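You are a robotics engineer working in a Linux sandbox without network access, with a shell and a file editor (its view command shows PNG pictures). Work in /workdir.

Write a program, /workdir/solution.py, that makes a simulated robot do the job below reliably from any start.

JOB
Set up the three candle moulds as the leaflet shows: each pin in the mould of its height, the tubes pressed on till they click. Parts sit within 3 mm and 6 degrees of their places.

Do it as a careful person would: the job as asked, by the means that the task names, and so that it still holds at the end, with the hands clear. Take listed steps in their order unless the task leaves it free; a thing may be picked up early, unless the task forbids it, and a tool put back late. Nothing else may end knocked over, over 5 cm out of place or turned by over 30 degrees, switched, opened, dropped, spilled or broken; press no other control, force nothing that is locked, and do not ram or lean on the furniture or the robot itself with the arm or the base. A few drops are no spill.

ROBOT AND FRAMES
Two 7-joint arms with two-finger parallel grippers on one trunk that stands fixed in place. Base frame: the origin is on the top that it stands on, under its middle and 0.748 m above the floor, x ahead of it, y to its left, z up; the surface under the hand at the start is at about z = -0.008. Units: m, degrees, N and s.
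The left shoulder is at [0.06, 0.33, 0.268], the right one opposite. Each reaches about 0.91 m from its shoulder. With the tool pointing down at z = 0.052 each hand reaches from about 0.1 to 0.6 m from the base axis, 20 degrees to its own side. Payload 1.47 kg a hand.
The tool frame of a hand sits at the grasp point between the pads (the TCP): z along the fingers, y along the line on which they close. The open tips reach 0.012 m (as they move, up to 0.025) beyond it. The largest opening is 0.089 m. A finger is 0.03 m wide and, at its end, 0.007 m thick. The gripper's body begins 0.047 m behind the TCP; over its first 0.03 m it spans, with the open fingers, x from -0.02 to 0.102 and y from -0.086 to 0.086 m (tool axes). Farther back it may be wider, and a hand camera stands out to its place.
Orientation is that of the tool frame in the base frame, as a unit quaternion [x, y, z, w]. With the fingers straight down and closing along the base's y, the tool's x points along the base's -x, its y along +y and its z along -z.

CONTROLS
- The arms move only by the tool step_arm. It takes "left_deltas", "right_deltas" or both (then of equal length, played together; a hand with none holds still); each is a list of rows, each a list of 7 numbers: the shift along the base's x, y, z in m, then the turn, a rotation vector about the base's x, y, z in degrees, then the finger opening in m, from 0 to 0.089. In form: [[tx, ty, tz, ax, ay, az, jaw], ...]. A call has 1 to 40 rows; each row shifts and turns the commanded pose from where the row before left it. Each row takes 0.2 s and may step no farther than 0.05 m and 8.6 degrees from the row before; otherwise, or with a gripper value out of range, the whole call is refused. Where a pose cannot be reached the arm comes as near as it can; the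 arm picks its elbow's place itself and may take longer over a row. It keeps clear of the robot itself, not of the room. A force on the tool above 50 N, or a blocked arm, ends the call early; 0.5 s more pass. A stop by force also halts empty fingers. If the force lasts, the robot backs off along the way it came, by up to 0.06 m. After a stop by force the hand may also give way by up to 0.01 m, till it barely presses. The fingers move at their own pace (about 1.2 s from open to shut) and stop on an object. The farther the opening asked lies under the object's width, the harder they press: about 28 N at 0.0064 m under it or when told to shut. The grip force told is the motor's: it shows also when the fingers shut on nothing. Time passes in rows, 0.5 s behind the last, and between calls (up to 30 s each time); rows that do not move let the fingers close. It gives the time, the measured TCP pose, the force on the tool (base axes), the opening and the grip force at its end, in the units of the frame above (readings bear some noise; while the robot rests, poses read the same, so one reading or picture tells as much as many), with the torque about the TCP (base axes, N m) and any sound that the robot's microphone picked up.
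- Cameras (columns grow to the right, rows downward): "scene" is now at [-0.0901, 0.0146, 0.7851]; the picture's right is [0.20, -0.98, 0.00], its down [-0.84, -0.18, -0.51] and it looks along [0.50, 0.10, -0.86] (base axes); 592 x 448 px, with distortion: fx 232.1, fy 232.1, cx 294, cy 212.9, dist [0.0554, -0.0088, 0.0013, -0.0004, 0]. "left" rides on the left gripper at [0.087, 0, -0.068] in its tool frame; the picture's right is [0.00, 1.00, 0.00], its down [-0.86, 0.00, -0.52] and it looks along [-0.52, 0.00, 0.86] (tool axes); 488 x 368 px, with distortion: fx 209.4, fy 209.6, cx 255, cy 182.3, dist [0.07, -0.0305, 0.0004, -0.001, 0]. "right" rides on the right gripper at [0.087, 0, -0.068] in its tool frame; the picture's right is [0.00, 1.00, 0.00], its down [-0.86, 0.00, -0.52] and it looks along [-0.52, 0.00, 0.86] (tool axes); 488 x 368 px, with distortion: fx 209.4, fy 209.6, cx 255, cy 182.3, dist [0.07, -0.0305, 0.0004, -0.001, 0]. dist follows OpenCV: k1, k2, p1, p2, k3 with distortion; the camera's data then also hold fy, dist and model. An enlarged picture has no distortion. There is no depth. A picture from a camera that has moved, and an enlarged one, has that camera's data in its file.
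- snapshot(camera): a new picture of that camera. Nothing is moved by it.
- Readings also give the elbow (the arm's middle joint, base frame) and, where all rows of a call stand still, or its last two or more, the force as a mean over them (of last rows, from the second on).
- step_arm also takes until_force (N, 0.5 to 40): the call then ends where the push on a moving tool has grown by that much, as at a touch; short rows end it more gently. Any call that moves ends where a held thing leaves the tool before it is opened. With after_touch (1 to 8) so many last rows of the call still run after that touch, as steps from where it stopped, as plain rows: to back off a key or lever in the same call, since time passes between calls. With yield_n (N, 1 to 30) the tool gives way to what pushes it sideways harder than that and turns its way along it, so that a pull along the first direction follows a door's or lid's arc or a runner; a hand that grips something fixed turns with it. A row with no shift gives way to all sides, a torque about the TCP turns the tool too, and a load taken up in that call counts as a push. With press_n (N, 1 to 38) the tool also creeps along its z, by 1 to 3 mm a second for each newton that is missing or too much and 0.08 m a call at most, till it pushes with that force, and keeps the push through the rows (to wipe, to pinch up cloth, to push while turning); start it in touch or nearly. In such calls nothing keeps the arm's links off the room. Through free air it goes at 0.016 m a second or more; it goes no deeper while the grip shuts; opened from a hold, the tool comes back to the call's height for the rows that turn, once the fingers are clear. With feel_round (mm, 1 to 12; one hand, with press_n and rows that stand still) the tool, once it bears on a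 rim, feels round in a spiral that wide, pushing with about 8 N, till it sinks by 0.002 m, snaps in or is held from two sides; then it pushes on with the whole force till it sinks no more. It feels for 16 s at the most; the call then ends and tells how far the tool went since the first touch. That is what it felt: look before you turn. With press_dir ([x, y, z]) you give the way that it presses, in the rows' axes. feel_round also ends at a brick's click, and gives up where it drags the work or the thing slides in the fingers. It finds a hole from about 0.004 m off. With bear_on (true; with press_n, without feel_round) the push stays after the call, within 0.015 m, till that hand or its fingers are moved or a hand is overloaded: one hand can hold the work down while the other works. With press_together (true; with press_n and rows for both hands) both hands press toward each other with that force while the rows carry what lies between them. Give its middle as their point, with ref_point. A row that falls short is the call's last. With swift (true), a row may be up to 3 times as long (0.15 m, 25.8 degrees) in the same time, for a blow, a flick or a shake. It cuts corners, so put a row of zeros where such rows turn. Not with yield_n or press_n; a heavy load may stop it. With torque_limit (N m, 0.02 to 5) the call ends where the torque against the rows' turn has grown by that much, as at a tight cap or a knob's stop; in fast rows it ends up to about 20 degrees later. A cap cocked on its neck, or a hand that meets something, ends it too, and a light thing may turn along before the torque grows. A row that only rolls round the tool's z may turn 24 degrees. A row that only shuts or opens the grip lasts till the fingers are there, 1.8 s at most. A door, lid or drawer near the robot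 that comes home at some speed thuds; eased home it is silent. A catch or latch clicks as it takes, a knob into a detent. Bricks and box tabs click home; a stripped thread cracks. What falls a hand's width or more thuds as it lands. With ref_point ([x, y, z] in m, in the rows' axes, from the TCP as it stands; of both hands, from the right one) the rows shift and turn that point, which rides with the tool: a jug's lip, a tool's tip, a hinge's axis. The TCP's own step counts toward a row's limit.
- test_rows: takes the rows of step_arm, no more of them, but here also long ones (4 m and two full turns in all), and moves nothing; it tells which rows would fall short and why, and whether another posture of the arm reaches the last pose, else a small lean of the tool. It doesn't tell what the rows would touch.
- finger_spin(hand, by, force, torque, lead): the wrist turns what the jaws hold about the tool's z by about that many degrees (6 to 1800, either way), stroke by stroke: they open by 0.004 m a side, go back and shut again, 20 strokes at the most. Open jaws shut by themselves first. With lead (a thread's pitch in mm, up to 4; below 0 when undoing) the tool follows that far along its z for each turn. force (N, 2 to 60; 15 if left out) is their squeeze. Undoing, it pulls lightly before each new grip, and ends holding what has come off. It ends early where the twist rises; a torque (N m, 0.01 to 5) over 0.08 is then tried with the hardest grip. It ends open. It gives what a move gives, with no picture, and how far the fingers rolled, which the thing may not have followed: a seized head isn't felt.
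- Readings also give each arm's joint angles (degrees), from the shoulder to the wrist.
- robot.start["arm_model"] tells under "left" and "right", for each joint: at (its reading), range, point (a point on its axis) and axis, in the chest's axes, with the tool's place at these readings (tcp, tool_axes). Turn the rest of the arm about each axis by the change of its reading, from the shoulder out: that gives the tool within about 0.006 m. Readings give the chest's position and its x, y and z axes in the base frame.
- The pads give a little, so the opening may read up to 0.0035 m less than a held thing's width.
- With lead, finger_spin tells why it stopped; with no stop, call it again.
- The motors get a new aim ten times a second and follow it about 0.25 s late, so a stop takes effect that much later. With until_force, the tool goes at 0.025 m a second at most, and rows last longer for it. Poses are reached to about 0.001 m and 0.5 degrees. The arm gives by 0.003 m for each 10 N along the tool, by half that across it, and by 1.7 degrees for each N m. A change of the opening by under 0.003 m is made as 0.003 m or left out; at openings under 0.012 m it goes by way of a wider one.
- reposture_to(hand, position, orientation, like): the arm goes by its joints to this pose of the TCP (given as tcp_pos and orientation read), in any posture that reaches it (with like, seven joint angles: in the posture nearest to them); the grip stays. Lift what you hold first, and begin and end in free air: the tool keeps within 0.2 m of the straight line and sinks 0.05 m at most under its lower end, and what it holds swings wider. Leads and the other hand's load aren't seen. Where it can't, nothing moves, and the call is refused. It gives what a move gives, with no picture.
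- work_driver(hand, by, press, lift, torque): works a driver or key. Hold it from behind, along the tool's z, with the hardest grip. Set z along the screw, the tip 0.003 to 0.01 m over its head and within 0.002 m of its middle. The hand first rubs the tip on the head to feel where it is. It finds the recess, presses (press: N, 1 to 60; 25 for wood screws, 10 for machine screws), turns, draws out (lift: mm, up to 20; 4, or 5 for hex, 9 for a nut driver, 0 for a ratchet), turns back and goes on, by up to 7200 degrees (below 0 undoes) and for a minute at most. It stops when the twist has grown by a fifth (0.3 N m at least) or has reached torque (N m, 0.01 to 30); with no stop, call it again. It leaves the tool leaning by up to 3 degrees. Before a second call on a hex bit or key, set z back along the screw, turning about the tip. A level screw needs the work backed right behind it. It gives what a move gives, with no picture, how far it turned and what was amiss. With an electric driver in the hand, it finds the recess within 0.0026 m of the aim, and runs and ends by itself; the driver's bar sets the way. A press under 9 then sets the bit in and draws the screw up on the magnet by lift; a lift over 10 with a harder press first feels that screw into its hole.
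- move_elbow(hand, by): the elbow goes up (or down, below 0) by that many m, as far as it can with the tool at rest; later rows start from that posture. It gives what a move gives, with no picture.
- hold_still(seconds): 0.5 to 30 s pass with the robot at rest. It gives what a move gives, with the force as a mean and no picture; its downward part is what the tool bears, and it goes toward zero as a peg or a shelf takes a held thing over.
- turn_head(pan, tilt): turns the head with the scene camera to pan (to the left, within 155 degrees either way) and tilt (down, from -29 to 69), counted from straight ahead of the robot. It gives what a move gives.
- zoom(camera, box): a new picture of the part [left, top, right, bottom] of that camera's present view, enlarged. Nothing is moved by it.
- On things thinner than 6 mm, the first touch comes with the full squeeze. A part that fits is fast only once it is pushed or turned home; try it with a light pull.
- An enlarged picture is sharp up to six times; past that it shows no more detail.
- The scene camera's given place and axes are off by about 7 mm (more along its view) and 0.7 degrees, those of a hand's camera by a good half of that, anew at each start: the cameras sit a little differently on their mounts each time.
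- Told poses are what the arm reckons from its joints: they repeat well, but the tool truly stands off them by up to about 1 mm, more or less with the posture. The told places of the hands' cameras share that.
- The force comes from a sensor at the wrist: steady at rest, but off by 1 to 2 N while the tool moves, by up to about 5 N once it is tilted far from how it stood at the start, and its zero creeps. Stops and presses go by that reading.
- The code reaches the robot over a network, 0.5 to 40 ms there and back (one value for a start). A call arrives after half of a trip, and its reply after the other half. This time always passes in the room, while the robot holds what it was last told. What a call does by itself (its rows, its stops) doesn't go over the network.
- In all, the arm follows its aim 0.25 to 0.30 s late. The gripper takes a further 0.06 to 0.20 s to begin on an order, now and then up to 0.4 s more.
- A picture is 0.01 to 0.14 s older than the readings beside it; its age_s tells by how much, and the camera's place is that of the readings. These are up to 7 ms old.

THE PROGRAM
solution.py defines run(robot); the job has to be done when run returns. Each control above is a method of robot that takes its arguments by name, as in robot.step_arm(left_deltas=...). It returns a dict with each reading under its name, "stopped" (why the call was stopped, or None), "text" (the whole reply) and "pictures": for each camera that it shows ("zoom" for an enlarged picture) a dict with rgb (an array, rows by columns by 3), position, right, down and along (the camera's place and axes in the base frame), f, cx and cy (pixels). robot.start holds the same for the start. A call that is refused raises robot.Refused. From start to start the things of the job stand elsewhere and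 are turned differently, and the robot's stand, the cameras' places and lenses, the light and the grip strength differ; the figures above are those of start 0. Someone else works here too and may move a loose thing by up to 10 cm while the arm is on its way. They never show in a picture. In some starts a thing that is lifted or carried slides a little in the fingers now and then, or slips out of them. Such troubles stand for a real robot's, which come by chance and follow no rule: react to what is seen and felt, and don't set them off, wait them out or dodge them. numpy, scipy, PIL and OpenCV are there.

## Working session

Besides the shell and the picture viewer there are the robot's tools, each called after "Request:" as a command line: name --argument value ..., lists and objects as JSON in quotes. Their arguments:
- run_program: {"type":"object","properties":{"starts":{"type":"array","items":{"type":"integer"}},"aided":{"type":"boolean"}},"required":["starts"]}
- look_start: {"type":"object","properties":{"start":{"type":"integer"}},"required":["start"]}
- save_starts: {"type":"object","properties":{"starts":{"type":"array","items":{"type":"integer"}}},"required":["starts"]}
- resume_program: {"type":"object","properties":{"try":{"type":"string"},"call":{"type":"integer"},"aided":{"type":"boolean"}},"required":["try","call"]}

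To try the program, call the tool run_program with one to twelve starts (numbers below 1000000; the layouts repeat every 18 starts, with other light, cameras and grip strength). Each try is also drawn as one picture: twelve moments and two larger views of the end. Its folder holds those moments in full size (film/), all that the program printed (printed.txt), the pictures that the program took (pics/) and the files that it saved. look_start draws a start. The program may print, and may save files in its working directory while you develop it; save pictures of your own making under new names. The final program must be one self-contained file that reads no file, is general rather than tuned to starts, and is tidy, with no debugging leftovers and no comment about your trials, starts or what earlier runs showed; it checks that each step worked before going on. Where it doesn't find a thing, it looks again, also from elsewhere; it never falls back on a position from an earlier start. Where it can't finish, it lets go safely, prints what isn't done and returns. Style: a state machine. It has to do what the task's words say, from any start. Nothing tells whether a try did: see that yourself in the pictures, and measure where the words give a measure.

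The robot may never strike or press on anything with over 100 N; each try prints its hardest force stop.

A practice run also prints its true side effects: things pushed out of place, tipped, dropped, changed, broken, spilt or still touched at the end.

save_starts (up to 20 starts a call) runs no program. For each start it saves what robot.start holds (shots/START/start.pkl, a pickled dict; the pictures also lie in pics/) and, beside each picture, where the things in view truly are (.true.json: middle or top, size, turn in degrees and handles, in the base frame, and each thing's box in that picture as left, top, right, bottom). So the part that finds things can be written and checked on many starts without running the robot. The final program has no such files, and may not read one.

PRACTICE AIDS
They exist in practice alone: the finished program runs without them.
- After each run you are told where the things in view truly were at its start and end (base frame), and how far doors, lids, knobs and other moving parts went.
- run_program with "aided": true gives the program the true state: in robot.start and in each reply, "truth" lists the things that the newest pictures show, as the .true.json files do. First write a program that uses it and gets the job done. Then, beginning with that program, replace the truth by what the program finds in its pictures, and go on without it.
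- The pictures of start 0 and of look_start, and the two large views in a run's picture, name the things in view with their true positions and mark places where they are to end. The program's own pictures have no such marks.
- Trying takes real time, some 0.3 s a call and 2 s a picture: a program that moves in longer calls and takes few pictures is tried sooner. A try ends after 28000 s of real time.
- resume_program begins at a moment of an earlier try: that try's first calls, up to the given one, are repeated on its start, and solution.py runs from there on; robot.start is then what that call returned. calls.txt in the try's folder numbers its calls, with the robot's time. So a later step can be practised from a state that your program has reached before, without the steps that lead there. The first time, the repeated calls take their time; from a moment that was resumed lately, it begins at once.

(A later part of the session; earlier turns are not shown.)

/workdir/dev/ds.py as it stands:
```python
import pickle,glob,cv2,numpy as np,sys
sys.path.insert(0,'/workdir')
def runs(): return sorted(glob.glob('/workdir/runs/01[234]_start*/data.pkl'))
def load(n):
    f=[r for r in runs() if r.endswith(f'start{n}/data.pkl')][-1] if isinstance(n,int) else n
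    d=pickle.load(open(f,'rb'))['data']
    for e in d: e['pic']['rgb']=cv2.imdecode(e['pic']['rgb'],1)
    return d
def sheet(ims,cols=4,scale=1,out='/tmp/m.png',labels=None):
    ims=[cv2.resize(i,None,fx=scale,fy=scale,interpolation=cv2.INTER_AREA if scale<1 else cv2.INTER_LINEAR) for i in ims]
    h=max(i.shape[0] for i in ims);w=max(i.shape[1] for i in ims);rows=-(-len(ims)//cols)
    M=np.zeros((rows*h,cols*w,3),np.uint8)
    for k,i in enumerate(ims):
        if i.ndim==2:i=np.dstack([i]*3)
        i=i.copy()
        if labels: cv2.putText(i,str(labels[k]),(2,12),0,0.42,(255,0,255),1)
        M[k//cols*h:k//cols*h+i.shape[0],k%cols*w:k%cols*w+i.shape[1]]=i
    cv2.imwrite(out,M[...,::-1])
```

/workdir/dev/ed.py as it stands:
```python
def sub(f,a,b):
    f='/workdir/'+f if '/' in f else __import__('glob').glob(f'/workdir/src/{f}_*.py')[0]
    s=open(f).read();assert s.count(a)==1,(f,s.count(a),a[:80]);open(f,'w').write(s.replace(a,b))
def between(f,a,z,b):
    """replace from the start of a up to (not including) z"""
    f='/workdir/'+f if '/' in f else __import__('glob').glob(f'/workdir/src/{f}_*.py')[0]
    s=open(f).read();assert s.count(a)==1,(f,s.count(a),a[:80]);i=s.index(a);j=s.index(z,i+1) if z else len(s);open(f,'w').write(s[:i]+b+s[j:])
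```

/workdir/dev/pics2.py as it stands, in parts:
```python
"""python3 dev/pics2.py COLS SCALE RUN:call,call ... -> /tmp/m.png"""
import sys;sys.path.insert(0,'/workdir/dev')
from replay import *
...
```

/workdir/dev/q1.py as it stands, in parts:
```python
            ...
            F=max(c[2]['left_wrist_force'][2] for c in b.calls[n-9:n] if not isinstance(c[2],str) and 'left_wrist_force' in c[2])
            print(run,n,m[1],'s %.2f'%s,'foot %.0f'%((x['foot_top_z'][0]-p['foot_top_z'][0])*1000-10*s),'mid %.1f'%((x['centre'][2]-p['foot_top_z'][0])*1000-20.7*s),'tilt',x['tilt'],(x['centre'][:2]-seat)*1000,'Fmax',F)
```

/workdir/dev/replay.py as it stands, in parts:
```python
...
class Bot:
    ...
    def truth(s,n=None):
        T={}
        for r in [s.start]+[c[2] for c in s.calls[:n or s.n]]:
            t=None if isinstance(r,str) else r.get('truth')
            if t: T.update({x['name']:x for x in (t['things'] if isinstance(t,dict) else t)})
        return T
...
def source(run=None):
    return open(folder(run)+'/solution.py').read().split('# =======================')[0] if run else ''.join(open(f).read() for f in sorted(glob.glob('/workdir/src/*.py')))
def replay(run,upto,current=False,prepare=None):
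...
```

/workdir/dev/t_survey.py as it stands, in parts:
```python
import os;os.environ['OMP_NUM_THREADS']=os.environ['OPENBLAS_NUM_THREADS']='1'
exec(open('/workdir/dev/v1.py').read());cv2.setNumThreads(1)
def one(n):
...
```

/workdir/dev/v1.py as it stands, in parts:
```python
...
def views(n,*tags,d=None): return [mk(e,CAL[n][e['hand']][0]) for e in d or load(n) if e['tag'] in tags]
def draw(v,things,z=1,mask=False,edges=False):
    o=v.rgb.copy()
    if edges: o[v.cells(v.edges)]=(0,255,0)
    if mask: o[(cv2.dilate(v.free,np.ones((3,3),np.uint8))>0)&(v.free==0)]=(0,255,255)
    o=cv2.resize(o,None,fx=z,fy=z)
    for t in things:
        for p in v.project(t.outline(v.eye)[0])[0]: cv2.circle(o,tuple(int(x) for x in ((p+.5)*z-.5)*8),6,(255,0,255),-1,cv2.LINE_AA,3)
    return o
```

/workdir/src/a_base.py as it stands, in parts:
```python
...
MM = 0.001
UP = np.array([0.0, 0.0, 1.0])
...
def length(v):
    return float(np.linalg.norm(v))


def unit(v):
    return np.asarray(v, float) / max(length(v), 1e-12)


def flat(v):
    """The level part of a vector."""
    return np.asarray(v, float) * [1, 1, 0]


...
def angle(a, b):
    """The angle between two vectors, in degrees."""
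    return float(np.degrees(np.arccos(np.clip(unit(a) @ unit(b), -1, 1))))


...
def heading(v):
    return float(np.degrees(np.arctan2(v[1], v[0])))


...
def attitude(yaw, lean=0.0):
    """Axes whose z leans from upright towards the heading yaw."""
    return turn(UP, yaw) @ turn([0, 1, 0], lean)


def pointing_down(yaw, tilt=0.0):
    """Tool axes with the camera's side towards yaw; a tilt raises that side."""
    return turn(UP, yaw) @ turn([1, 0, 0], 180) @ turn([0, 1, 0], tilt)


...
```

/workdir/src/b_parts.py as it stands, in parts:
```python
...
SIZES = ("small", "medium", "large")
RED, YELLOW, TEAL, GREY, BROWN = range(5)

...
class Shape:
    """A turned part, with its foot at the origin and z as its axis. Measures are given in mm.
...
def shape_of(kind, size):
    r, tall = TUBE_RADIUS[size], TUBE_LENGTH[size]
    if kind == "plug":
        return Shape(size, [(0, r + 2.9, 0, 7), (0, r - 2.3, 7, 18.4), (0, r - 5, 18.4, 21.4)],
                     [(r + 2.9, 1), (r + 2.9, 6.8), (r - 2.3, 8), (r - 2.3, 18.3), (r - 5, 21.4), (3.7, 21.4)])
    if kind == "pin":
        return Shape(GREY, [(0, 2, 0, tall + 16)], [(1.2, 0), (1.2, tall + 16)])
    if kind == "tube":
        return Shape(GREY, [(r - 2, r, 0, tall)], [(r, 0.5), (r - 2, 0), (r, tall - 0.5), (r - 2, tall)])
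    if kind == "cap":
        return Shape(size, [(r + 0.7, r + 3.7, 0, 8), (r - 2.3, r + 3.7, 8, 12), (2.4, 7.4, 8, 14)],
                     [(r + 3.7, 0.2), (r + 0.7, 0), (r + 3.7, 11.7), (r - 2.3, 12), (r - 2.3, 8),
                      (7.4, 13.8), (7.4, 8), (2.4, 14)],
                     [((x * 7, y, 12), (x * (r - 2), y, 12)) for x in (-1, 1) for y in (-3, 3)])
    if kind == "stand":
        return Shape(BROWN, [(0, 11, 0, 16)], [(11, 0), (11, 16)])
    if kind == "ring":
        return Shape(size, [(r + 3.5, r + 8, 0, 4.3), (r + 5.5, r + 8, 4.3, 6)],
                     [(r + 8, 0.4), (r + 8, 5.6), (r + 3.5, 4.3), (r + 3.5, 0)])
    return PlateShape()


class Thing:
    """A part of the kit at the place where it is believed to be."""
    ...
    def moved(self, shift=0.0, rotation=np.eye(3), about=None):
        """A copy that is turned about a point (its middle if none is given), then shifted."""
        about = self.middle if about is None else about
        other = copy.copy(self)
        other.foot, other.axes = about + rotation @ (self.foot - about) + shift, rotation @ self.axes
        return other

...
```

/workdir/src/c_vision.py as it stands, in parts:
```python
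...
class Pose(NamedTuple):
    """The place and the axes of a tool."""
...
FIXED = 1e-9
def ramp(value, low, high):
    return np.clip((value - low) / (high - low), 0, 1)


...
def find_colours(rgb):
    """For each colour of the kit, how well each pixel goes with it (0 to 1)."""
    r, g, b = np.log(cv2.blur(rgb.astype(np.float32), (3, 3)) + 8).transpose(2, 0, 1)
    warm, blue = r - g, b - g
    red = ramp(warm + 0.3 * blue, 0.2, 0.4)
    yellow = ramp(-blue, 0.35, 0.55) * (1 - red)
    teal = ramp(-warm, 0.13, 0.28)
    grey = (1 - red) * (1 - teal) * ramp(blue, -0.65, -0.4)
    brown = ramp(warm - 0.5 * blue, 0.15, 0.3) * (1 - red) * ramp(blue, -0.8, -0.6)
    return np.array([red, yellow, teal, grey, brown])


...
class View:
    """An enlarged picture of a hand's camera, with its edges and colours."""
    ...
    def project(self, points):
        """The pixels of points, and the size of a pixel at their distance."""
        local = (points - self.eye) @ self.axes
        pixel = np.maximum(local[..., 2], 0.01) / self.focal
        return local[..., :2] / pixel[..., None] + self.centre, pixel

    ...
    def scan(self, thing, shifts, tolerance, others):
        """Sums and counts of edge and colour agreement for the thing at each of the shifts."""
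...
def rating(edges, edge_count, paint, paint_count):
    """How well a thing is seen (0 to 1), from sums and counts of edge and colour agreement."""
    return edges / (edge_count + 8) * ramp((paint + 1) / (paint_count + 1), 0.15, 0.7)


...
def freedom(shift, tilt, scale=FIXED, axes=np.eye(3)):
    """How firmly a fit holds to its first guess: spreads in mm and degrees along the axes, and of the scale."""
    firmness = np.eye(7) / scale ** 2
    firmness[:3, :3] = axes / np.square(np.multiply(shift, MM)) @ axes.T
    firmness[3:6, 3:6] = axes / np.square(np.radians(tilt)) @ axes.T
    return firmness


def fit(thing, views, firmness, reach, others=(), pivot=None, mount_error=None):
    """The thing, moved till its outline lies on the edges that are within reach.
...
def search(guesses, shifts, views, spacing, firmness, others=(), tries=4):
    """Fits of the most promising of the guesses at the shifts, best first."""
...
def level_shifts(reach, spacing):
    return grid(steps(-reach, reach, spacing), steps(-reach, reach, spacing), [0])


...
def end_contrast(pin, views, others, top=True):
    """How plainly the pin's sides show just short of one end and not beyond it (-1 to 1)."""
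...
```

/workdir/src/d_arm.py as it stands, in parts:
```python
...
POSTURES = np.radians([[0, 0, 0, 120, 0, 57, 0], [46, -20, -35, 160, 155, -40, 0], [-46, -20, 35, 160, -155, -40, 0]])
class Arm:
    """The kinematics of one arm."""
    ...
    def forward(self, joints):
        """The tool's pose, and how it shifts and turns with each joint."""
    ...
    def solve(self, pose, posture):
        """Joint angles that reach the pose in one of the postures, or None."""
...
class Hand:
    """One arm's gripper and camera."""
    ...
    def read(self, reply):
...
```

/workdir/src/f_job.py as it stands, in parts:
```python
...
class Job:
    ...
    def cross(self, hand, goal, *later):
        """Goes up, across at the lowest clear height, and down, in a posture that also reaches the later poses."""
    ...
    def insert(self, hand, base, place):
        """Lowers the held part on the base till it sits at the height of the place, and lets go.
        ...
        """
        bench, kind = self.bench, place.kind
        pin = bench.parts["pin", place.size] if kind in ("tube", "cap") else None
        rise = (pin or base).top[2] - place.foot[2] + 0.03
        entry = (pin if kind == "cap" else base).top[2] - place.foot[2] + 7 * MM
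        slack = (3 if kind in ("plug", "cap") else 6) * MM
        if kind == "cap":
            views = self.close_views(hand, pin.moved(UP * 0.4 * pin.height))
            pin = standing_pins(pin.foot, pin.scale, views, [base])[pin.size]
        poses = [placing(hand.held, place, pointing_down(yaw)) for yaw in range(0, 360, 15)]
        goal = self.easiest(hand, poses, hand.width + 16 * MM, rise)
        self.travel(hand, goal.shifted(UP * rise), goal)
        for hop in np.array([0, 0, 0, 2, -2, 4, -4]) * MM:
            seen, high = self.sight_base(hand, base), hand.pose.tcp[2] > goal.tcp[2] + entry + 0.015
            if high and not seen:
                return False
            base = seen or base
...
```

View /tmp/m.png

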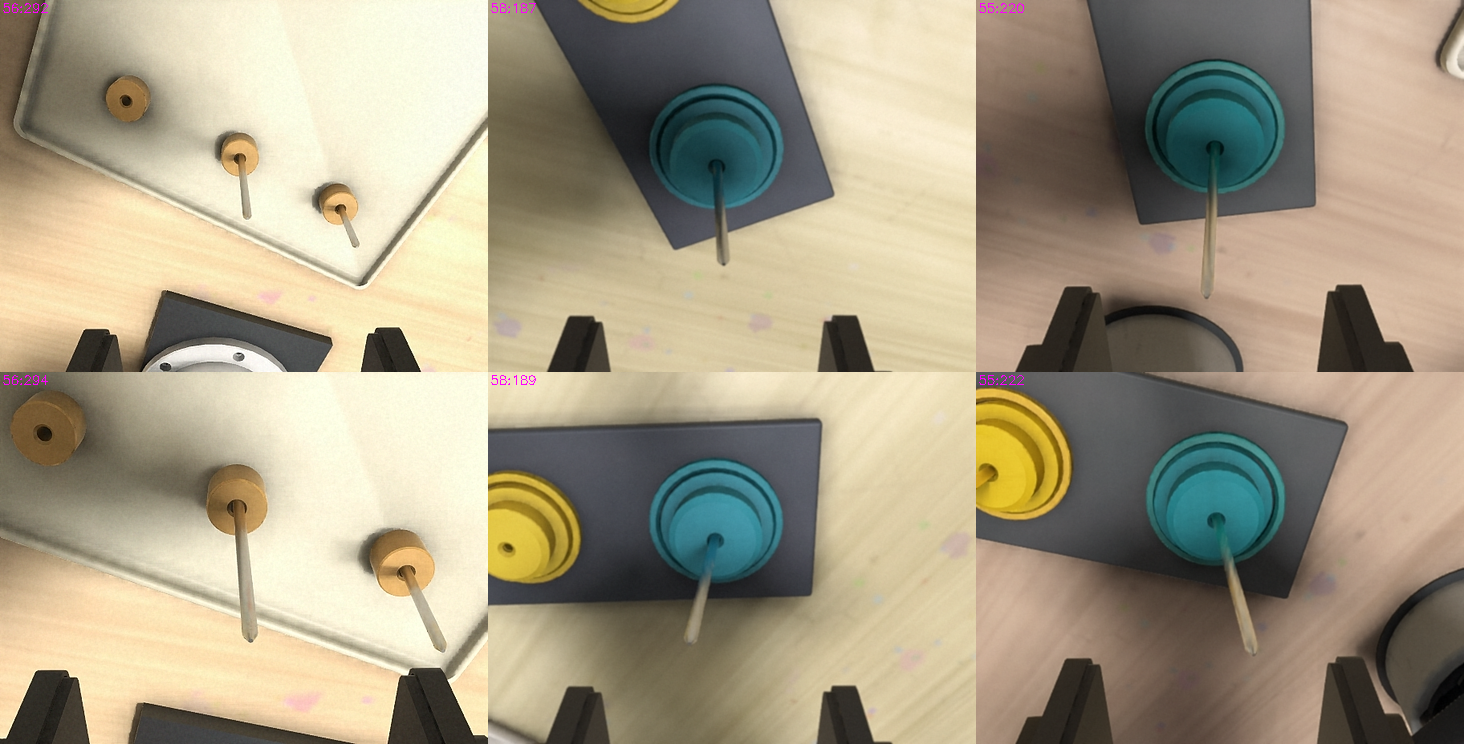

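```bash
cd /workdir && cat > dev/grab_pins.py <<'E'
import sys;sys.path.insert(0,'/workdir/dev')
from replay import *
import replay as RP
run=sys.argv[1];out=[];cur={}
_B=RP.Bot
class B2(_B):
    def __init__(s,*a): super().__init__(*a);cur['b']=s
RP.Bot=B2
def prep(G):
    G['print']=lambda *a:None
    V=G['View'];vi=V.__init__
    def init(s,p,e,pose,jaw): vi(s,p,e,pose,jaw);s.args=(dict(p,rgb=cv2.imencode('.png',p['rgb'])[1]),e.copy(),tuple(pose),jaw)
    V.__init__=init
    f=G['standing_pins']
    def g(foot,scale,views,others):
        b=cur['b'];fr=sys._getframe();names=[]
        while fr: names.append(fr.f_code.co_name);fr=fr.f_back
        st=next(n for n in names if n in('pick','verify','mount','survey','find','let_go'))
        out.append(dict(run=run,n=b.n,state=st,foot=foot,scale=scale,views=[v.args for v in views],others=[(o.kind,o.size,o.foot,o.axes,o.scale) for o in others],truth={k:v for k,v in b.truth().items() if 'pin' in k}))
        return f(foot,scale,views,others)
    G['standing_pins']=g
replay(run,9999,prepare=prep)
pickle.dump(out,open(f'/workdir/dev/pins_{run}.pkl','wb'));print(run,len(out))
E
export OMP_NUM_THREADS=1 OPENBLAS_NUM_THREADS=1; time (echo 016_start55 016_start56 016_start57 016_start58 | xargs -n1 -P2 python3 dev/grab_pins.py)
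```

```text
016_start56 26
016_start55 14
016_start58 36
016_start57 13
real	2m48.367s
user	5m25.355s
sys	0m1.797s
```

```bash
cd /workdir && cat > dev/t_pins.py <<'E'
import sys,glob,time;sys.path.insert(0,'/workdir/dev')
from replay import *
from ds import sheet
exec(source())
exec('def draw'+open('/workdir/dev/v1.py').read().split('def draw')[1])
D=[]
for f in sorted(glob.glob('/workdir/dev/pins_*.pkl')):
    for d in pickle.load(open(f,'rb')):
        t=[(('short','medium','long').index(k.split()[0]),x) for k,x in d['truth'].items() if length(flat(x['centre']-d['foot']))<.012 and abs(x['foot_top_z'][0]-d['foot'][2])<.008]
        d['size'],d['T']=t[0] if t else (None,None)
        D.append(d)
def load(d):
    return [View(dict(p,rgb=cv2.imdecode(p['rgb'],-1)),e,Pose(*pose),jaw) for p,e,pose,jaw in d['views']],[Thing(*o) for o in d['others']]
def test(fn,verbose=False):
    bad=0;E={};t0=time.time();M={}
    for i,d in enumerate(D):
        V,O=d.setdefault('L',None) or load(d);d['L']=V,O
        P=fn(d['foot'],d['scale'],V,O);sc=np.array([p.score for p in P]);k=d['size']
        if k is None:
            if sc.max()>.2: print(i,d['run'][-2:],d['n'],d['state'],'EMPTY',sc.round(2).tolist())
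            continue
        e=length(flat(P[k].middle-d['T']['centre']))/MM;E.setdefault(d['state'],[]).append(e)
        margin=sc[k]-max(np.delete(sc,k));M.setdefault(d['state'],[]).append(margin)
        if e>1.8 or d['state']!='mount' and (margin<.15 or sc[k]<.3) or verbose: print(i,d['run'][-2:],d['n'],d['state'],k,sc.round(2).tolist(),'e %.1f tilt %.0f/%d'%(e,angle(P[k].axis,UP),d['T']['tilt']))
    print({k:(len(v),round(float(np.mean(v)),2),round(float(np.max(v)),1),round(float(np.mean(M[k])),2)) for k,v in E.items()},'%.0fs'%(time.time()-t0))
E
cat > /tmp/a.py <<'E'
exec(open('/workdir/dev/t_pins.py').read())
def new(foot,scale,views,others):
    pivot=foot+UP*7*MM*scale
    firmness=freedom((1,1,FIXED),(4,4,FIXED))
    pins=[]
    for size in range(3):
        upright=Thing("pin",size,foot,np.eye(3),scale)
        guesses=[upright.moved(0,cv2.Rodrigues(np.radians(lean))[0],pivot) for lean in level_shifts(7.5,1.5) if length(lean)<8]
        best=search(guesses,np.zeros((1,3)),views,1.5*MM,firmness,others,3)[0]
        best.rate=best.score
        best.score=end_contrast(best,views,others)
        pins.append(best)
    return pins
test(standing_pins);print()
test(new)
E
python3 /tmp/a.py
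```

```text
1 55 56 survey 1 [-0.01, 0.25, 0.0] e 0.6 tilt 0/0
8 55 222 verify 2 [-0.14, 0.11, 0.39] e 2.3 tilt 3/9
10 55 434 mount 2 [-0.11, 0.12, -0.0] e 5.1 tilt 5/3
11 55 560 mount 2 [0.15, 0.09, 0.0] e 4.4 tilt 6/3
12 55 661 mount 2 [0.09, 0.07, 0.27] e 2.1 tilt 1/4
13 55 764 mount 2 [0.11, 0.19, 0.12] e 2.6 tilt 2/4
14 56 56 survey 2 [-0.19, 0.28, 0.4] e 0.7 tilt 3/3
18 56 182 pick 1 [0.32, 0.45, 0.0] e 2.6 tilt 2/0
22 56 294 pick 2 [0.12, 0.57, 0.45] e 2.1 tilt 4/2
32 56 527 pick 2 [0.05, 0.61, 0.27] e 2.2 tilt 4/6
39 56 685 mount 1 [0.16, 0.04, -0.0] e 2.8 tilt 4/4
40 57 56 survey 0 [0.29, 0.0, -0.07] e 0.7 tilt 2/3
45 57 565 pick 2 [0.1, 0.56, 0.55] e 0.8 tilt 3/3
52 57 727 mount 2 [0.28, 0.2, 0.0] e 3.3 tilt 3/3
53 58 56 survey 0 [0.29, 0.0, 0.0] e 0.5 tilt 3/3
64 58 189 verify 2 [0.17, 0.37, 0.12] e 3.0 tilt 3/6
65 58 193 find 2 [0.14, 0.3, 0.14] e 2.5 tilt 5/6
67 58 200 find 2 [-0.06, 0.22, 0.23] e 0.9 tilt 6/6
74 58 210 verify 2 [0.13, 0.47, 0.1] e 2.5 tilt 6/6
75 58 214 find 2 [0.14, 0.45, 0.08] e 2.3 tilt 5/6
77 58 220 find 2 [-0.28, 0.3, 0.27] e 1.2 tilt 6/6
84 58 440 mount 1 [0.02, 0.1, 0.09] e 3.6 tilt 3/4
85 58 498 mount 2 [0.07, 0.25, 0.08] e 2.9 tilt 1/4
87 58 620 mount 2 [0.02, 0.26, 0.27] e 2.8 tilt 5/4
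88 58 644 mount 1 [0.46, 0.11, 0.0] e 2.2 tilt 3/3
{'survey': (12, 0.69, 1.0, 0.41), 'pick': (23, 0.78, 2.6, 0.53), 'verify': (11, 1.2, 3.0, 0.42), 'mount': (13, 2.67, 5.1, -0.04), 'find': (9, 1.13, 2.5, 0.15)} 28s

1 55 56 survey 1 [-0.03, 0.24, 0.0] e 0.7 tilt 1/0
9 55 410 mount 1 [0.28, 0.0, 0.0] e 4.4 tilt 5/3
11 55 560 mount 2 [0.19, 0.27, 0.0] e 3.7 tilt 7/3
12 55 661 mount 2 [-0.01, 0.27, 0.17] e 4.5 tilt 4/4
13 55 764 mount 2 [0.15, 0.26, 0.0] e 5.6 tilt 7/4
14 56 56 survey 2 [-0.21, 0.29, 0.4] e 0.8 tilt 3/3
18 56 182 pick 1 [0.79, 0.69, 0.45] e 1.2 tilt 1/0
22 56 294 pick 2 [0.17, 0.59, 0.71] e 0.7 tilt 2/2
32 56 527 pick 2 [0.23, 0.61, 0.69] e 0.5 tilt 5/6
39 56 685 mount 1 [0.15, -0.0, -0.0] e 4.9 tilt 8/4
40 57 56 survey 0 [0.28, 0.01, -0.03] e 1.0 tilt 2/3
45 57 565 pick 2 [0.35, 0.58, 0.72] e 0.2 tilt 4/3
52 57 727 mount 2 [0.28, 0.29, 0.0] e 6.9 tilt 7/3
53 58 56 survey 0 [0.3, 0.0, 0.0] e 0.9 tilt 4/3
67 58 200 find 2 [-0.25, 0.22, 0.23] e 1.0 tilt 6/6
74 58 210 verify 2 [-0.0, 0.4, 0.55] e 1.4 tilt 6/6
75 58 214 find 2 [0.1, 0.14, 0.57] e 4.2 tilt 6/6
77 58 220 find 2 [-0.29, 0.3, 0.28] e 1.2 tilt 6/6
80 58 224 verify 2 [-0.0, 0.32, 0.47] e 1.0 tilt 6/6
84 58 440 mount 1 [0.03, 0.0, 0.0] e 4.2 tilt 9/4
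85 58 498 mount 2 [0.07, 0.19, 0.02] e 5.3 tilt 8/4
86 58 558 mount 1 [-0.01, 0.36, 0.0] e 2.7 tilt 3/4
87 58 620 mount 2 [0.07, 0.05, 0.0] e 4.4 tilt 7/4
{'survey': (12, 0.72, 1.0, 0.41), 'pick': (23, 0.57, 1.2, 0.53), 'verify': (11, 0.72, 1.4, 0.59), 'mount': (13, 3.7, 6.9, -0.06), 'find': (9, 1.18, 4.2, 0.31)} 96s
```

```bash
cd /workdir && cat > /tmp/a.py <<'E'
exec(open('/workdir/dev/t_pins.py').read())
ims=[];
for k in (0,1):
  for i in (18,9,12,39,52,84,85):
    V,O=load(D[i]);v=V[k];o=draw(v,[],1,edges=False);c=v.project(np.array(D[i]['T']['centre'])+[0,0,.02])[0].astype(int)
    o=np.pad(o,((110,110),(110,110),(0,0)))[c[1]:c[1]+220,c[0]+15:c[0]+205];ims.append(o)
for i in (18,9,12,39,52,84,85):
    V,O=load(D[i]);v=V[1];o=draw(v,[],1,edges=True);c=v.project(np.array(D[i]['T']['centre'])+[0,0,.02])[0].astype(int)
    o=np.pad(o,((110,110),(110,110),(0,0)))[c[1]:c[1]+220,c[0]+15:c[0]+205];ims.append(o)
cv2.imwrite('/tmp/m.png',np.vstack([np.hstack(ims[r*7:r*7+7]) for r in range(3)])[...,::-1])
E
python3 /tmp/a.py
```

```text
(no output)
```

View /tmp/m.png

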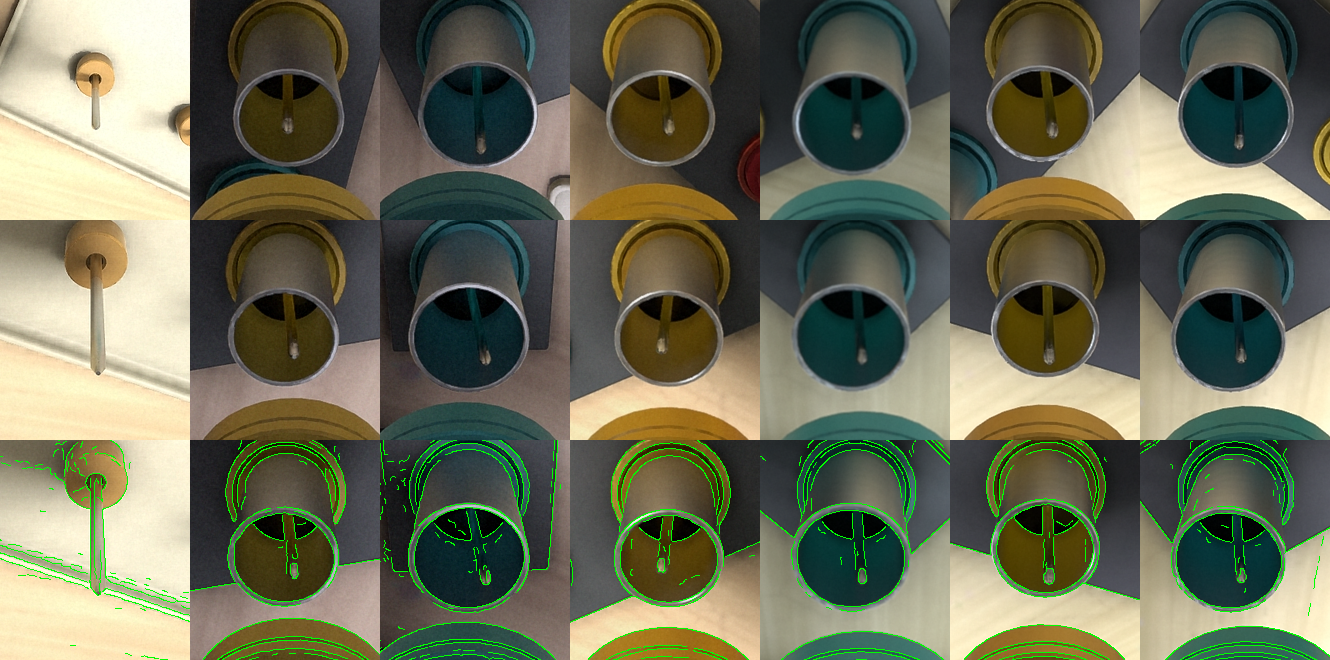

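```bash
cd /workdir && python3 - <<'E'
import sys;sys.path.insert(0,'dev')
from ed import *
sub('b','RED, YELLOW, TEAL, GREY, BROWN = range(5)','RED, YELLOW, TEAL, GREY, BROWN, MIRROR = range(6)')
sub('b','return Shape(GREY, [(0, 2, 0, tall + 16)]','return Shape(MIRROR, [(0, 2, 0, tall + 16)]')
sub('c','return np.array([red, yellow, teal, grey, brown])','return np.array([red, yellow, teal, grey, brown, np.ones_like(red)])')
E
cat > /tmp/a.py <<'E'
exec(open('/workdir/dev/t_pins.py').read())
R=[]
def new(foot,scale,views,others):
    pivot=foot+UP*7*MM*scale
    firmness=freedom((1,1,FIXED),(4,4,FIXED))
    pins=[]
    for size in range(3):
        upright=Thing("pin",size,foot,np.eye(3),scale)
        guesses=[upright.moved(0,cv2.Rodrigues(np.radians(lean))[0],pivot) for lean in level_shifts(7.5,1.5) if length(lean)<8]
        guesses.sort(key=lambda g:-rating(*sum(v.scan(g,np.zeros((1,3)),1.6*MM,others) for v in views))[0])
        best=max((fit(g,views,freedom((.5,.5,FIXED),(4,4,FIXED)),1.5*MM,others,pivot) for g in guesses[:3]),key=lambda p:p.score)
        best.rate=best.score
        best.score=end_contrast(best,views,others)
        pins.append(best)
    R.append([[p.rate for p in pins],[p.score for p in pins],[angle(p.axis,UP) for p in pins]])
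    for p in pins: p.score=p.score*p.rate
    return pins
test(new)
pickle.dump((R,[(d['size'],d['state']) for d in D]),open('/tmp/R.pkl','wb'))
R=np.array(R)
for nm,S in dict(prod=R[:,0]*R[:,1],sq=R[:,0]**2*R[:,1],sum=R[:,0]+R[:,1],rate=R[:,0]*ramp(R[:,1],.1,.3),mn=np.minimum(R[:,0],R[:,1]*2)).items():
    m=sorted((round(float(S[i][d['size']]-max(np.delete(S[i],d['size']))),2),i) for i,d in enumerate(D) if d['size'] is not None and d['state']!='mount')
    print(nm,m[:7])
for i in (18,22,32,45,74): print(i,R[i].round(2).tolist())
E
python3 /tmp/a.py
```

```text
0 55 56 survey 0 [0.14, 0.0, -0.0] e 0.8 tilt 2/3
1 55 56 survey 1 [-0.01, 0.07, 0.0] e 0.7 tilt 0/0
2 55 56 survey 2 [-0.15, 0.08, 0.24] e 1.1 tilt 3/3
14 56 56 survey 2 [-0.06, 0.12, 0.16] e 0.6 tilt 3/3
15 56 56 survey 0 [0.17, 0.0, -0.0] e 1.0 tilt 0/0
16 56 56 survey 1 [-0.05, 0.21, 0.0] e 0.5 tilt 1/0
18 56 182 pick 1 [0.45, 0.39, 0.16] e 0.8 tilt 0/0
22 56 294 pick 2 [0.07, 0.36, 0.45] e 0.4 tilt 2/2
25 56 301 find 2 [0.05, 0.05, 0.24] e 0.1 tilt 2/2
31 56 477 pick 0 [0.28, 0.02, 0.0] e 0.7 tilt 5/5
32 56 527 pick 2 [0.03, 0.37, 0.42] e 0.6 tilt 5/6
36 56 534 find 2 [0.01, 0.13, 0.29] e 0.6 tilt 5/6
40 57 56 survey 0 [0.1, 0.0, -0.01] e 0.7 tilt 2/3
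42 57 56 survey 1 [-0.02, 0.14, -0.0] e 0.8 tilt 3/2
49 57 572 find 2 [0.01, 0.07, 0.28] e 0.6 tilt 4/3
51 57 597 verify 2 [0.06, 0.07, 0.27] e 0.6 tilt 6/4
53 58 56 survey 0 [0.1, 0.0, 0.0] e 0.5 tilt 3/3
54 58 56 survey 1 [0.07, 0.27, 0.0] e 0.6 tilt 3/2
62 58 167 find 1 [0.01, 0.25, 0.0] e 0.7 tilt 5/6
67 58 200 find 2 [0.03, 0.07, 0.06] e 1.0 tilt 7/6
71 58 206 find 2 [-0.08, 0.1, 0.21] e 0.9 tilt 7/6
77 58 220 find 2 [-0.01, 0.09, 0.08] e 1.1 tilt 7/6
80 58 224 verify 2 [0.0, 0.2, 0.24] e 1.0 tilt 6/6
{'survey': (12, 0.68, 1.1, 0.17), 'pick': (23, 0.49, 1.0, 0.31), 'verify': (11, 0.67, 1.3, 0.36), 'mount': (13, 0.72, 1.2, 0.03), 'find': (9, 0.79, 1.1, 0.16)} 107s
prod [(-0.05, 18), (-0.01, 67), (-0.01, 77), (0.04, 14), (0.04, 80), (0.05, 32), (0.07, 1)]
sq [(-0.03, 18), (-0.0, 67), (-0.0, 77), (0.01, 14), (0.02, 1), (0.03, 32), (0.03, 53)]
sum [(-0.09, 18), (-0.03, 77), (-0.02, 67), (0.08, 32), (0.08, 80), (0.09, 14), (0.15, 22)]
rate [(-0.04, 77), (-0.03, 67), (-0.01, 18), (0.0, 14), (0.0, 32), (0.01, 22), (0.01, 80)]
mn [(-0.02, 14), (-0.01, 18), (0.0, 32), (-0.0, 67), (-0.0, 77), (0.01, 22), (0.01, 71)]
18 [[0.57, 0.56, 0.46], [0.79, 0.7, 0.35], [6.42, 0.32, 4.11]]
22 [[0.54, 0.62, 0.63], [0.12, 0.58, 0.71], [4.96, 5.73, 1.76]]
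32 [[0.51, 0.61, 0.61], [0.05, 0.61, 0.68], [4.44, 4.36, 5.24]]
45 [[0.49, 0.52, 0.6], [0.34, 0.11, 0.71], [5.87, 4.03, 3.52]]
74 [[0.51, 0.58, 0.58], [0.01, 0.29, 0.56], [6.61, 6.4, 6.36]]
```

```bash
cd /workdir && dev/L 016_start58 154 161 190; grep -h "^  #" runs/016_start58/log.txt | grep -v "TOUCH" | awk 'length($0)>125' | grep -v "repo \[" | cut -c1-220 | head; grep -h "^  #.*repo" runs/016_start58/log.txt | awk 'length($0)>135' | cut -c1-250 | head -3; grep PRINT runs/016_start56/log.txt | sort | uniq -c | cut -c1-150
```

```text
 sight small stand [278.1 510.2 2.3] tilt 0.0 sc 0.67 moved [-0.1 0.6 -0. ]
 sight small stand [276.3 444.2 2. ] tilt 0.0 sc 0.62 moved [-0.4 0.3 -0. ]
 sight small stand [278.6 509.9 3.3] tilt 0.0 sc 0.63 moved [0.5 -0.2 1. ]
 pins [0.1 0.71 0.0] medium pin [278. 508.5 33.6] tilt 2.2 sc 0.71 err [0. -0.5 -0.4] ttilt 2
 grasp cost 0.94 spare 20
 #155 251.7 l step [277.8 509.5 120.4] yaw -15 F [0.2 0.2 -0.2] w 24.0/0 
 #156 254.9 l step? [279. 510.2 75.5] yaw -15 F [-0.2 0.8 -0.4] w 24.0/0 
 #157 256.2 l step [278.8 510.1 75.3] yaw -15 F [-0.2 0.4 -0.2] w 3.6/25 
 #158 257.4 l step [278.8 509.9 105.4] yaw -15 F [0.3 0.2 -0.3] w 0.0/22 row 3 (left hand): the held thing left the tool; the commanded pose is now 
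 #159 259.4 l hold [278.7 509.9 105.5] yaw -15 F [0.3 0.3 -0.3] w 0.0/23 
PRINT Setback in PICK: the medium pin slipped out of the left hand.
== LET_GO ('pin' 1) t 259.4 cpu 38
== FIND ('pin' 1) t 259.4 cpu 38
 #160 261.4 l step [278.8 509.9 105.4] yaw -15 F [0.4 0.3 -0.3] w 88.8/0 
 #161 262.2 l step [278.1 509.6 130.4] yaw -15 F [0.6 0.3 -0.7] w 88.8/0 
  #41 89.3 l step? [346.4 220.6  26.1] yaw 127  F [-0.3, -0.2, -0.3] w 0.0/20 row 14 (left hand): the force on the tool passed its limit at 50 N (the re 
  #158 257.4 l step [278.8 509.9 105.4] yaw -15  F [0.3, 0.2, -0.3] w 0.0/22 row 3 (left hand): the held thing left the tool; the commanded pose is now 
  #289 437.1 l step [380.6 247.2  80.1] yaw -135  F [0.1, 0.8, 0.8] w 22.5/0 row 2 (left hand): the held thing left the tool; the commanded pose is now 
  #326 489.9 r step [313.  196.2  96.1] yaw 166  F [-0.2, -0.5, 2.3] w 27.6/0 row 2 (right hand): the held thing left the tool; the commanded pose is no 
  #378 561.3 l step [244.8 144.3 107.7] yaw -15  F [0.2, 1.1, 0.6] w 34.8/0 row 2 (left hand): the held thing left the tool; the commanded pose is now 
      1 PRINT Not done: small plug, small pin, large pin, small tube, large tube, small cap, large cap.
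      1 PRINT Setback in LET_GO: the left hand has no clear way to [0.3 0.5 0.1].
      6 PRINT Setback in MOUNT: the left hand has no clear way to [0.3 0.1 0.1].
      4 PRINT Setback in MOUNT: the left hand has no clear way to [0.4 0.  0.1].
      2 PRINT Setback in PICK: this is not the large pin.
      1 PRINT Setback in VERIFY: the small plug is not in its place.
```

```bash
cd /workdir && cat > /tmp/a.py <<'E'
import sys;sys.path.insert(0,'/workdir/dev')
from replay import *
exec(source())
b=Bot('016_start57',0)
for side,sg in (('left',1),('right',-1)):
  h=Hand(b,side);a=h.arm
  for B in ([55*sg,-22,0,135],[55*sg,-22,0,125]):
    for w in ([0,62,80],[0,31,80],[0,0,80],[80,0,0],[160,0,-80],[160,-31,-80],[160,-62,-80]):
        p=a.forward(np.radians(B+w))[0];print(side[0],B[3],w,p.tcp/MM,p.axes[:,2].round(2).tolist(),'yaw %.0f'%heading(p.axes[:,0]))
    if side=='right':break
print(np.degrees(a.limits))
a=Hand(b,'left').arm
for r in (.13,.15,.18,.21,.25):
  for z in (.03,.12,.2):
    j=a.solve(Pose(flat(a.shoulder)+attitude(-55)@[r,0,z],pointing_down(-55)),POSTURES[1]);print(r,z,None if j is None else np.degrees(j).round())
E
python3 /tmp/a.py
```

```text
l 135 [0, 62, 80] [278.9  17.4 257.5] [0.05, -0.07, -1.0] yaw 25
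l 135 [0, 31, 80] [341.6 -72.1 341.7] [0.34, -0.48, -0.81] yaw 27
l 135 [0, 0, 80] [ 370.5 -113.3  470.2] [0.53, -0.75, -0.39] yaw 31
l 135 [80, 0, 0] [417.7 -50.3 412.4] [0.53, -0.75, -0.39] yaw 31
l 135 [160, 0, -80] [358.7 -51.3 334.6] [0.53, -0.75, -0.39] yaw 31
l 135 [160, -31, -80] [327.6  62.6 263.1] [0.49, -0.39, -0.78] yaw 35
l 135 [160, -62, -80] [266.5 186.3 258.3] [0.31, 0.08, -0.95] yaw 37
l 125 [0, 62, 80] [305.1 -20.  339. ] [0.15, -0.21, -0.97] yaw 25
l 125 [0, 31, 80] [358.5 -96.2 440.9] [0.41, -0.59, -0.69] yaw 28
l 125 [0, 0, 80] [ 374.1 -118.5  576.2] [0.56, -0.8, -0.22] yaw 33
l 125 [80, 0, 0] [427.3 -64.  515. ] [0.56, -0.8, -0.22] yaw 33
l 125 [160, 0, -80] [376.4 -76.5 432.6] [0.56, -0.8, -0.22] yaw 33
l 125 [160, -31, -80] [353.3  25.8 342.9] [0.56, -0.49, -0.66] yaw 38
l 125 [160, -62, -80] [293.9 147.2 314.6] [0.4, -0.05, -0.91] yaw 40
r 135 [0, 62, 80] [ 278.9 -642.6  257.5] [0.05, -0.07, -1.0] yaw -135
r 135 [0, 31, 80] [ 341.6 -732.2  341.8] [0.34, -0.48, -0.81] yaw -137
r 135 [0, 0, 80] [ 370.5 -773.4  470.3] [0.53, -0.75, -0.39] yaw -141
r 135 [80, 0, 0] [ 295.2 -796.3  412.5] [0.53, -0.75, -0.39] yaw -141
r 135 [160, 0, -80] [ 316.2 -741.2  334.7] [0.53, -0.75, -0.39] yaw -141
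r 135 [160, -31, -80] [ 219.8 -673.   263.2] [0.2, -0.59, -0.78] yaw -145
r 135 [160, -62, -80] [ 124.4 -573.3  258.4] [-0.19, -0.26, -0.95] yaw -147
[[-169. -110. -169.    0. -169.  -89. -163.]
 [ 169.  112.  169.  178.  169.  172.  163.]]
0.13 0.03 [ 110.  -15.  -42.  169.  155.  -24. -143.]
0.13 0.12 [ 106.  -38.  -32.  165.  155.  -51. -139.]
0.13 0.2 [ 118.  -51.  -31.  157.  155.  -72. -129.]
0.15 0.03 [ 121.  -12.  -55.  165.  155.  -24. -145.]
0.15 0.12 [ 108.  -33.  -36.  161.  155.  -49. -142.]
0.15 0.2 [ 116.  -45.  -33.  153.  155.  -69. -135.]
0.18 0.03 [ 145.  -10.  -80.  159.  155.  -25. -147.]
0.18 0.12 [ 113.  -27.  -43.  156.  155.  -47. -145.]
0.18 0.2 [ 116.  -38.  -38.  148.  155.  -66. -140.]
0.21 0.03 [ 168.  -11. -105.  153.  155.  -26. -149.]
0.21 0.12 [ 122.  -22.  -54.  150.  155.  -47. -147.]
0.21 0.2 [ 119.  -32.  -45.  143.  155.  -64. -144.]
0.25 0.03 [  10.   15.   53.  145.  155.  -29. -151.]
0.25 0.12 [ 139.  -19.  -73.  142.  155.  -47. -150.]
0.25 0.2 [ 129.  -26.  -56.  135.  155.  -62. -147.]
```

```bash
cd /workdir && cat > /tmp/a.py <<'E'
import sys;sys.path.insert(0,'/workdir/dev')
from replay import *
import collections
exec(source())
for run in ('016_start55','016_start56','016_start57','016_start58'):
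    b=Bot(run,0);J={h:b.start[h+'_joint angles'] for h in ('left','right')};C=collections.Counter();A={h:Arm(b.start,h) for h in J};mx=0
    for m,k,r in b.calls:
        if m=='reposture_to':
            h=k['hand'];C[(abs(J[h][4])>90,abs(k['like'][4])>90,isinstance(r,str))]+=1
            P=np.array([A[h].forward(np.radians(j))[0].tcp for j in np.linspace(J[h],k['like'],20)]);d=unit(P[-1]-P[0]);sag=np.linalg.norm(np.cross(P-P[0],d),axis=1).max()
            if not isinstance(r,str): mx=max(mx,sag)
            elif (abs(J[h][4])>90)==(abs(k['like'][4])>90) and C[(abs(J[h][4])>90,)*2+(True,)]<3: print(np.round(J[h]),np.round(k['like']),'%.2f'%sag)
        if not isinstance(r,str) and 'left_joint angles' in r: J={h:r[h+'_joint angles'] for h in J}
    print(run,dict(C),mx)
E
python3 /tmp/a.py
```

```text
[ -52.  -32.   35.  118. -163.  -89. -157.] [ 88. -16. -69. 152. 155. -37. -80.] 0.33
[ -52.  -32.   35.  118. -163.  -89. -157.] [ 79. -19. -59. 151. 155. -42. -79.] 0.32
016_start55 {(False, False, False): 102, (False, True, False): 5, (True, False, True): 158, (True, True, False): 4, (True, False, False): 5, (True, True, True): 22} 0.28553146671866747
[  50.  -35.  -43.  144.  154.  -65. -136.] [ -76.  -26.   48.  150. -155.  -51.  117.] 0.29
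[  66.  -34.  -41.  150.  155.  -60. -116.] [ -55.  -24.   47.  155. -155.  -45.   92.] 0.30
016_start56 {(False, False, False): 57, (False, True, False): 6, (True, True, False): 20, (True, False, True): 200, (True, False, False): 6, (True, True, True): 2} 0.4912154191498175
016_start57 {(False, False, False): 103, (False, True, True): 240, (False, True, False): 2, (True, False, True): 132, (True, True, False): 15, (True, False, False): 2} 0.3097817884357591
016_start58 {(False, False, False): 126} 0.20647328143361235
```

```bash
cd /workdir && cat > dev/errs.py <<'E'
import sys,re,glob,collections,numpy as np
np.set_printoptions(precision=1,suppress=True)
for f in sorted(sum((glob.glob(f'/workdir/runs/{r}*/log.txt') for r in sys.argv[1:]),[])):
    E=collections.defaultdict(list)
    for l in open(f):
        m=re.search(r'#\d+ [\d.]+ (\w) .*yaw (-?\d+)',l)
        if m: h=m[1];y=np.radians(int(m[2]))
        if l.startswith('=='): st=l.split()[1]
        m=re.search(r'load \w+ (\w+) .*err \[([^]]*)\]',l)
        if m and st=='MOUNT':
            e=np.array(m[2].split(),float);E[m[1]+h].append([e[0]*np.cos(y)+e[1]*np.sin(y),-e[0]*np.sin(y)+e[1]*np.cos(y),e[2]])
    print(f.split('/')[-2][4:],*[f'{k}{np.median(v,0)}±{np.abs(v-np.median(v,0)).max():.1f}' for k,v in E.items()])
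E
python3 dev/errs.py 015 016 | sed 's/  */ /g'
```

```text
start54 plugl[-1.7 -0.1 -1.6]±1.6 pinl[-3.8 -0.3 -1.8]±2.0 tuber[-0.3 -0.2 -0.4]±0.8 tubel[ 0.1 -0.3 -0.2]±0.6
start55 plugl[-1.1 -0. -1.1]±1.0 pinl[ 0.7 0.1 -0.5]±1.6 tuber[0.1 0.2 0.5]±0.5 tubel[-0.2 -0.7 -0.1]±0.3 capr[-0.5 -0.2 -0.2]±1.1
start56 plugl[-1.4 -0.1 -1. ]±0.7 pinl[-0.8 0.1 -1.4]±0.3 tuber[ 0.5 -0.1 0.2]±0.3 capr[-0.7 0.2 -0.2]±0.4
start57 plugl[-1.5 0.5 -1.3]±1.2 pinl[-0.8 -0.2 -0.7]±1.1 tuber[-0.3 0.1 0.1]±0.5 capr[-0.5 0.4 -0.4]±0.7
start58 plugl[-1.1 0.4 -0.8]±1.1 pinl[ 0.5 -0.1 -0.6]±1.6 tubel[0. 0.1 1. ]±1.2 tuber[-0.4 -0.8 2. ]±0.5 capr[-0.8 -0.1 2.1]±1.7
```

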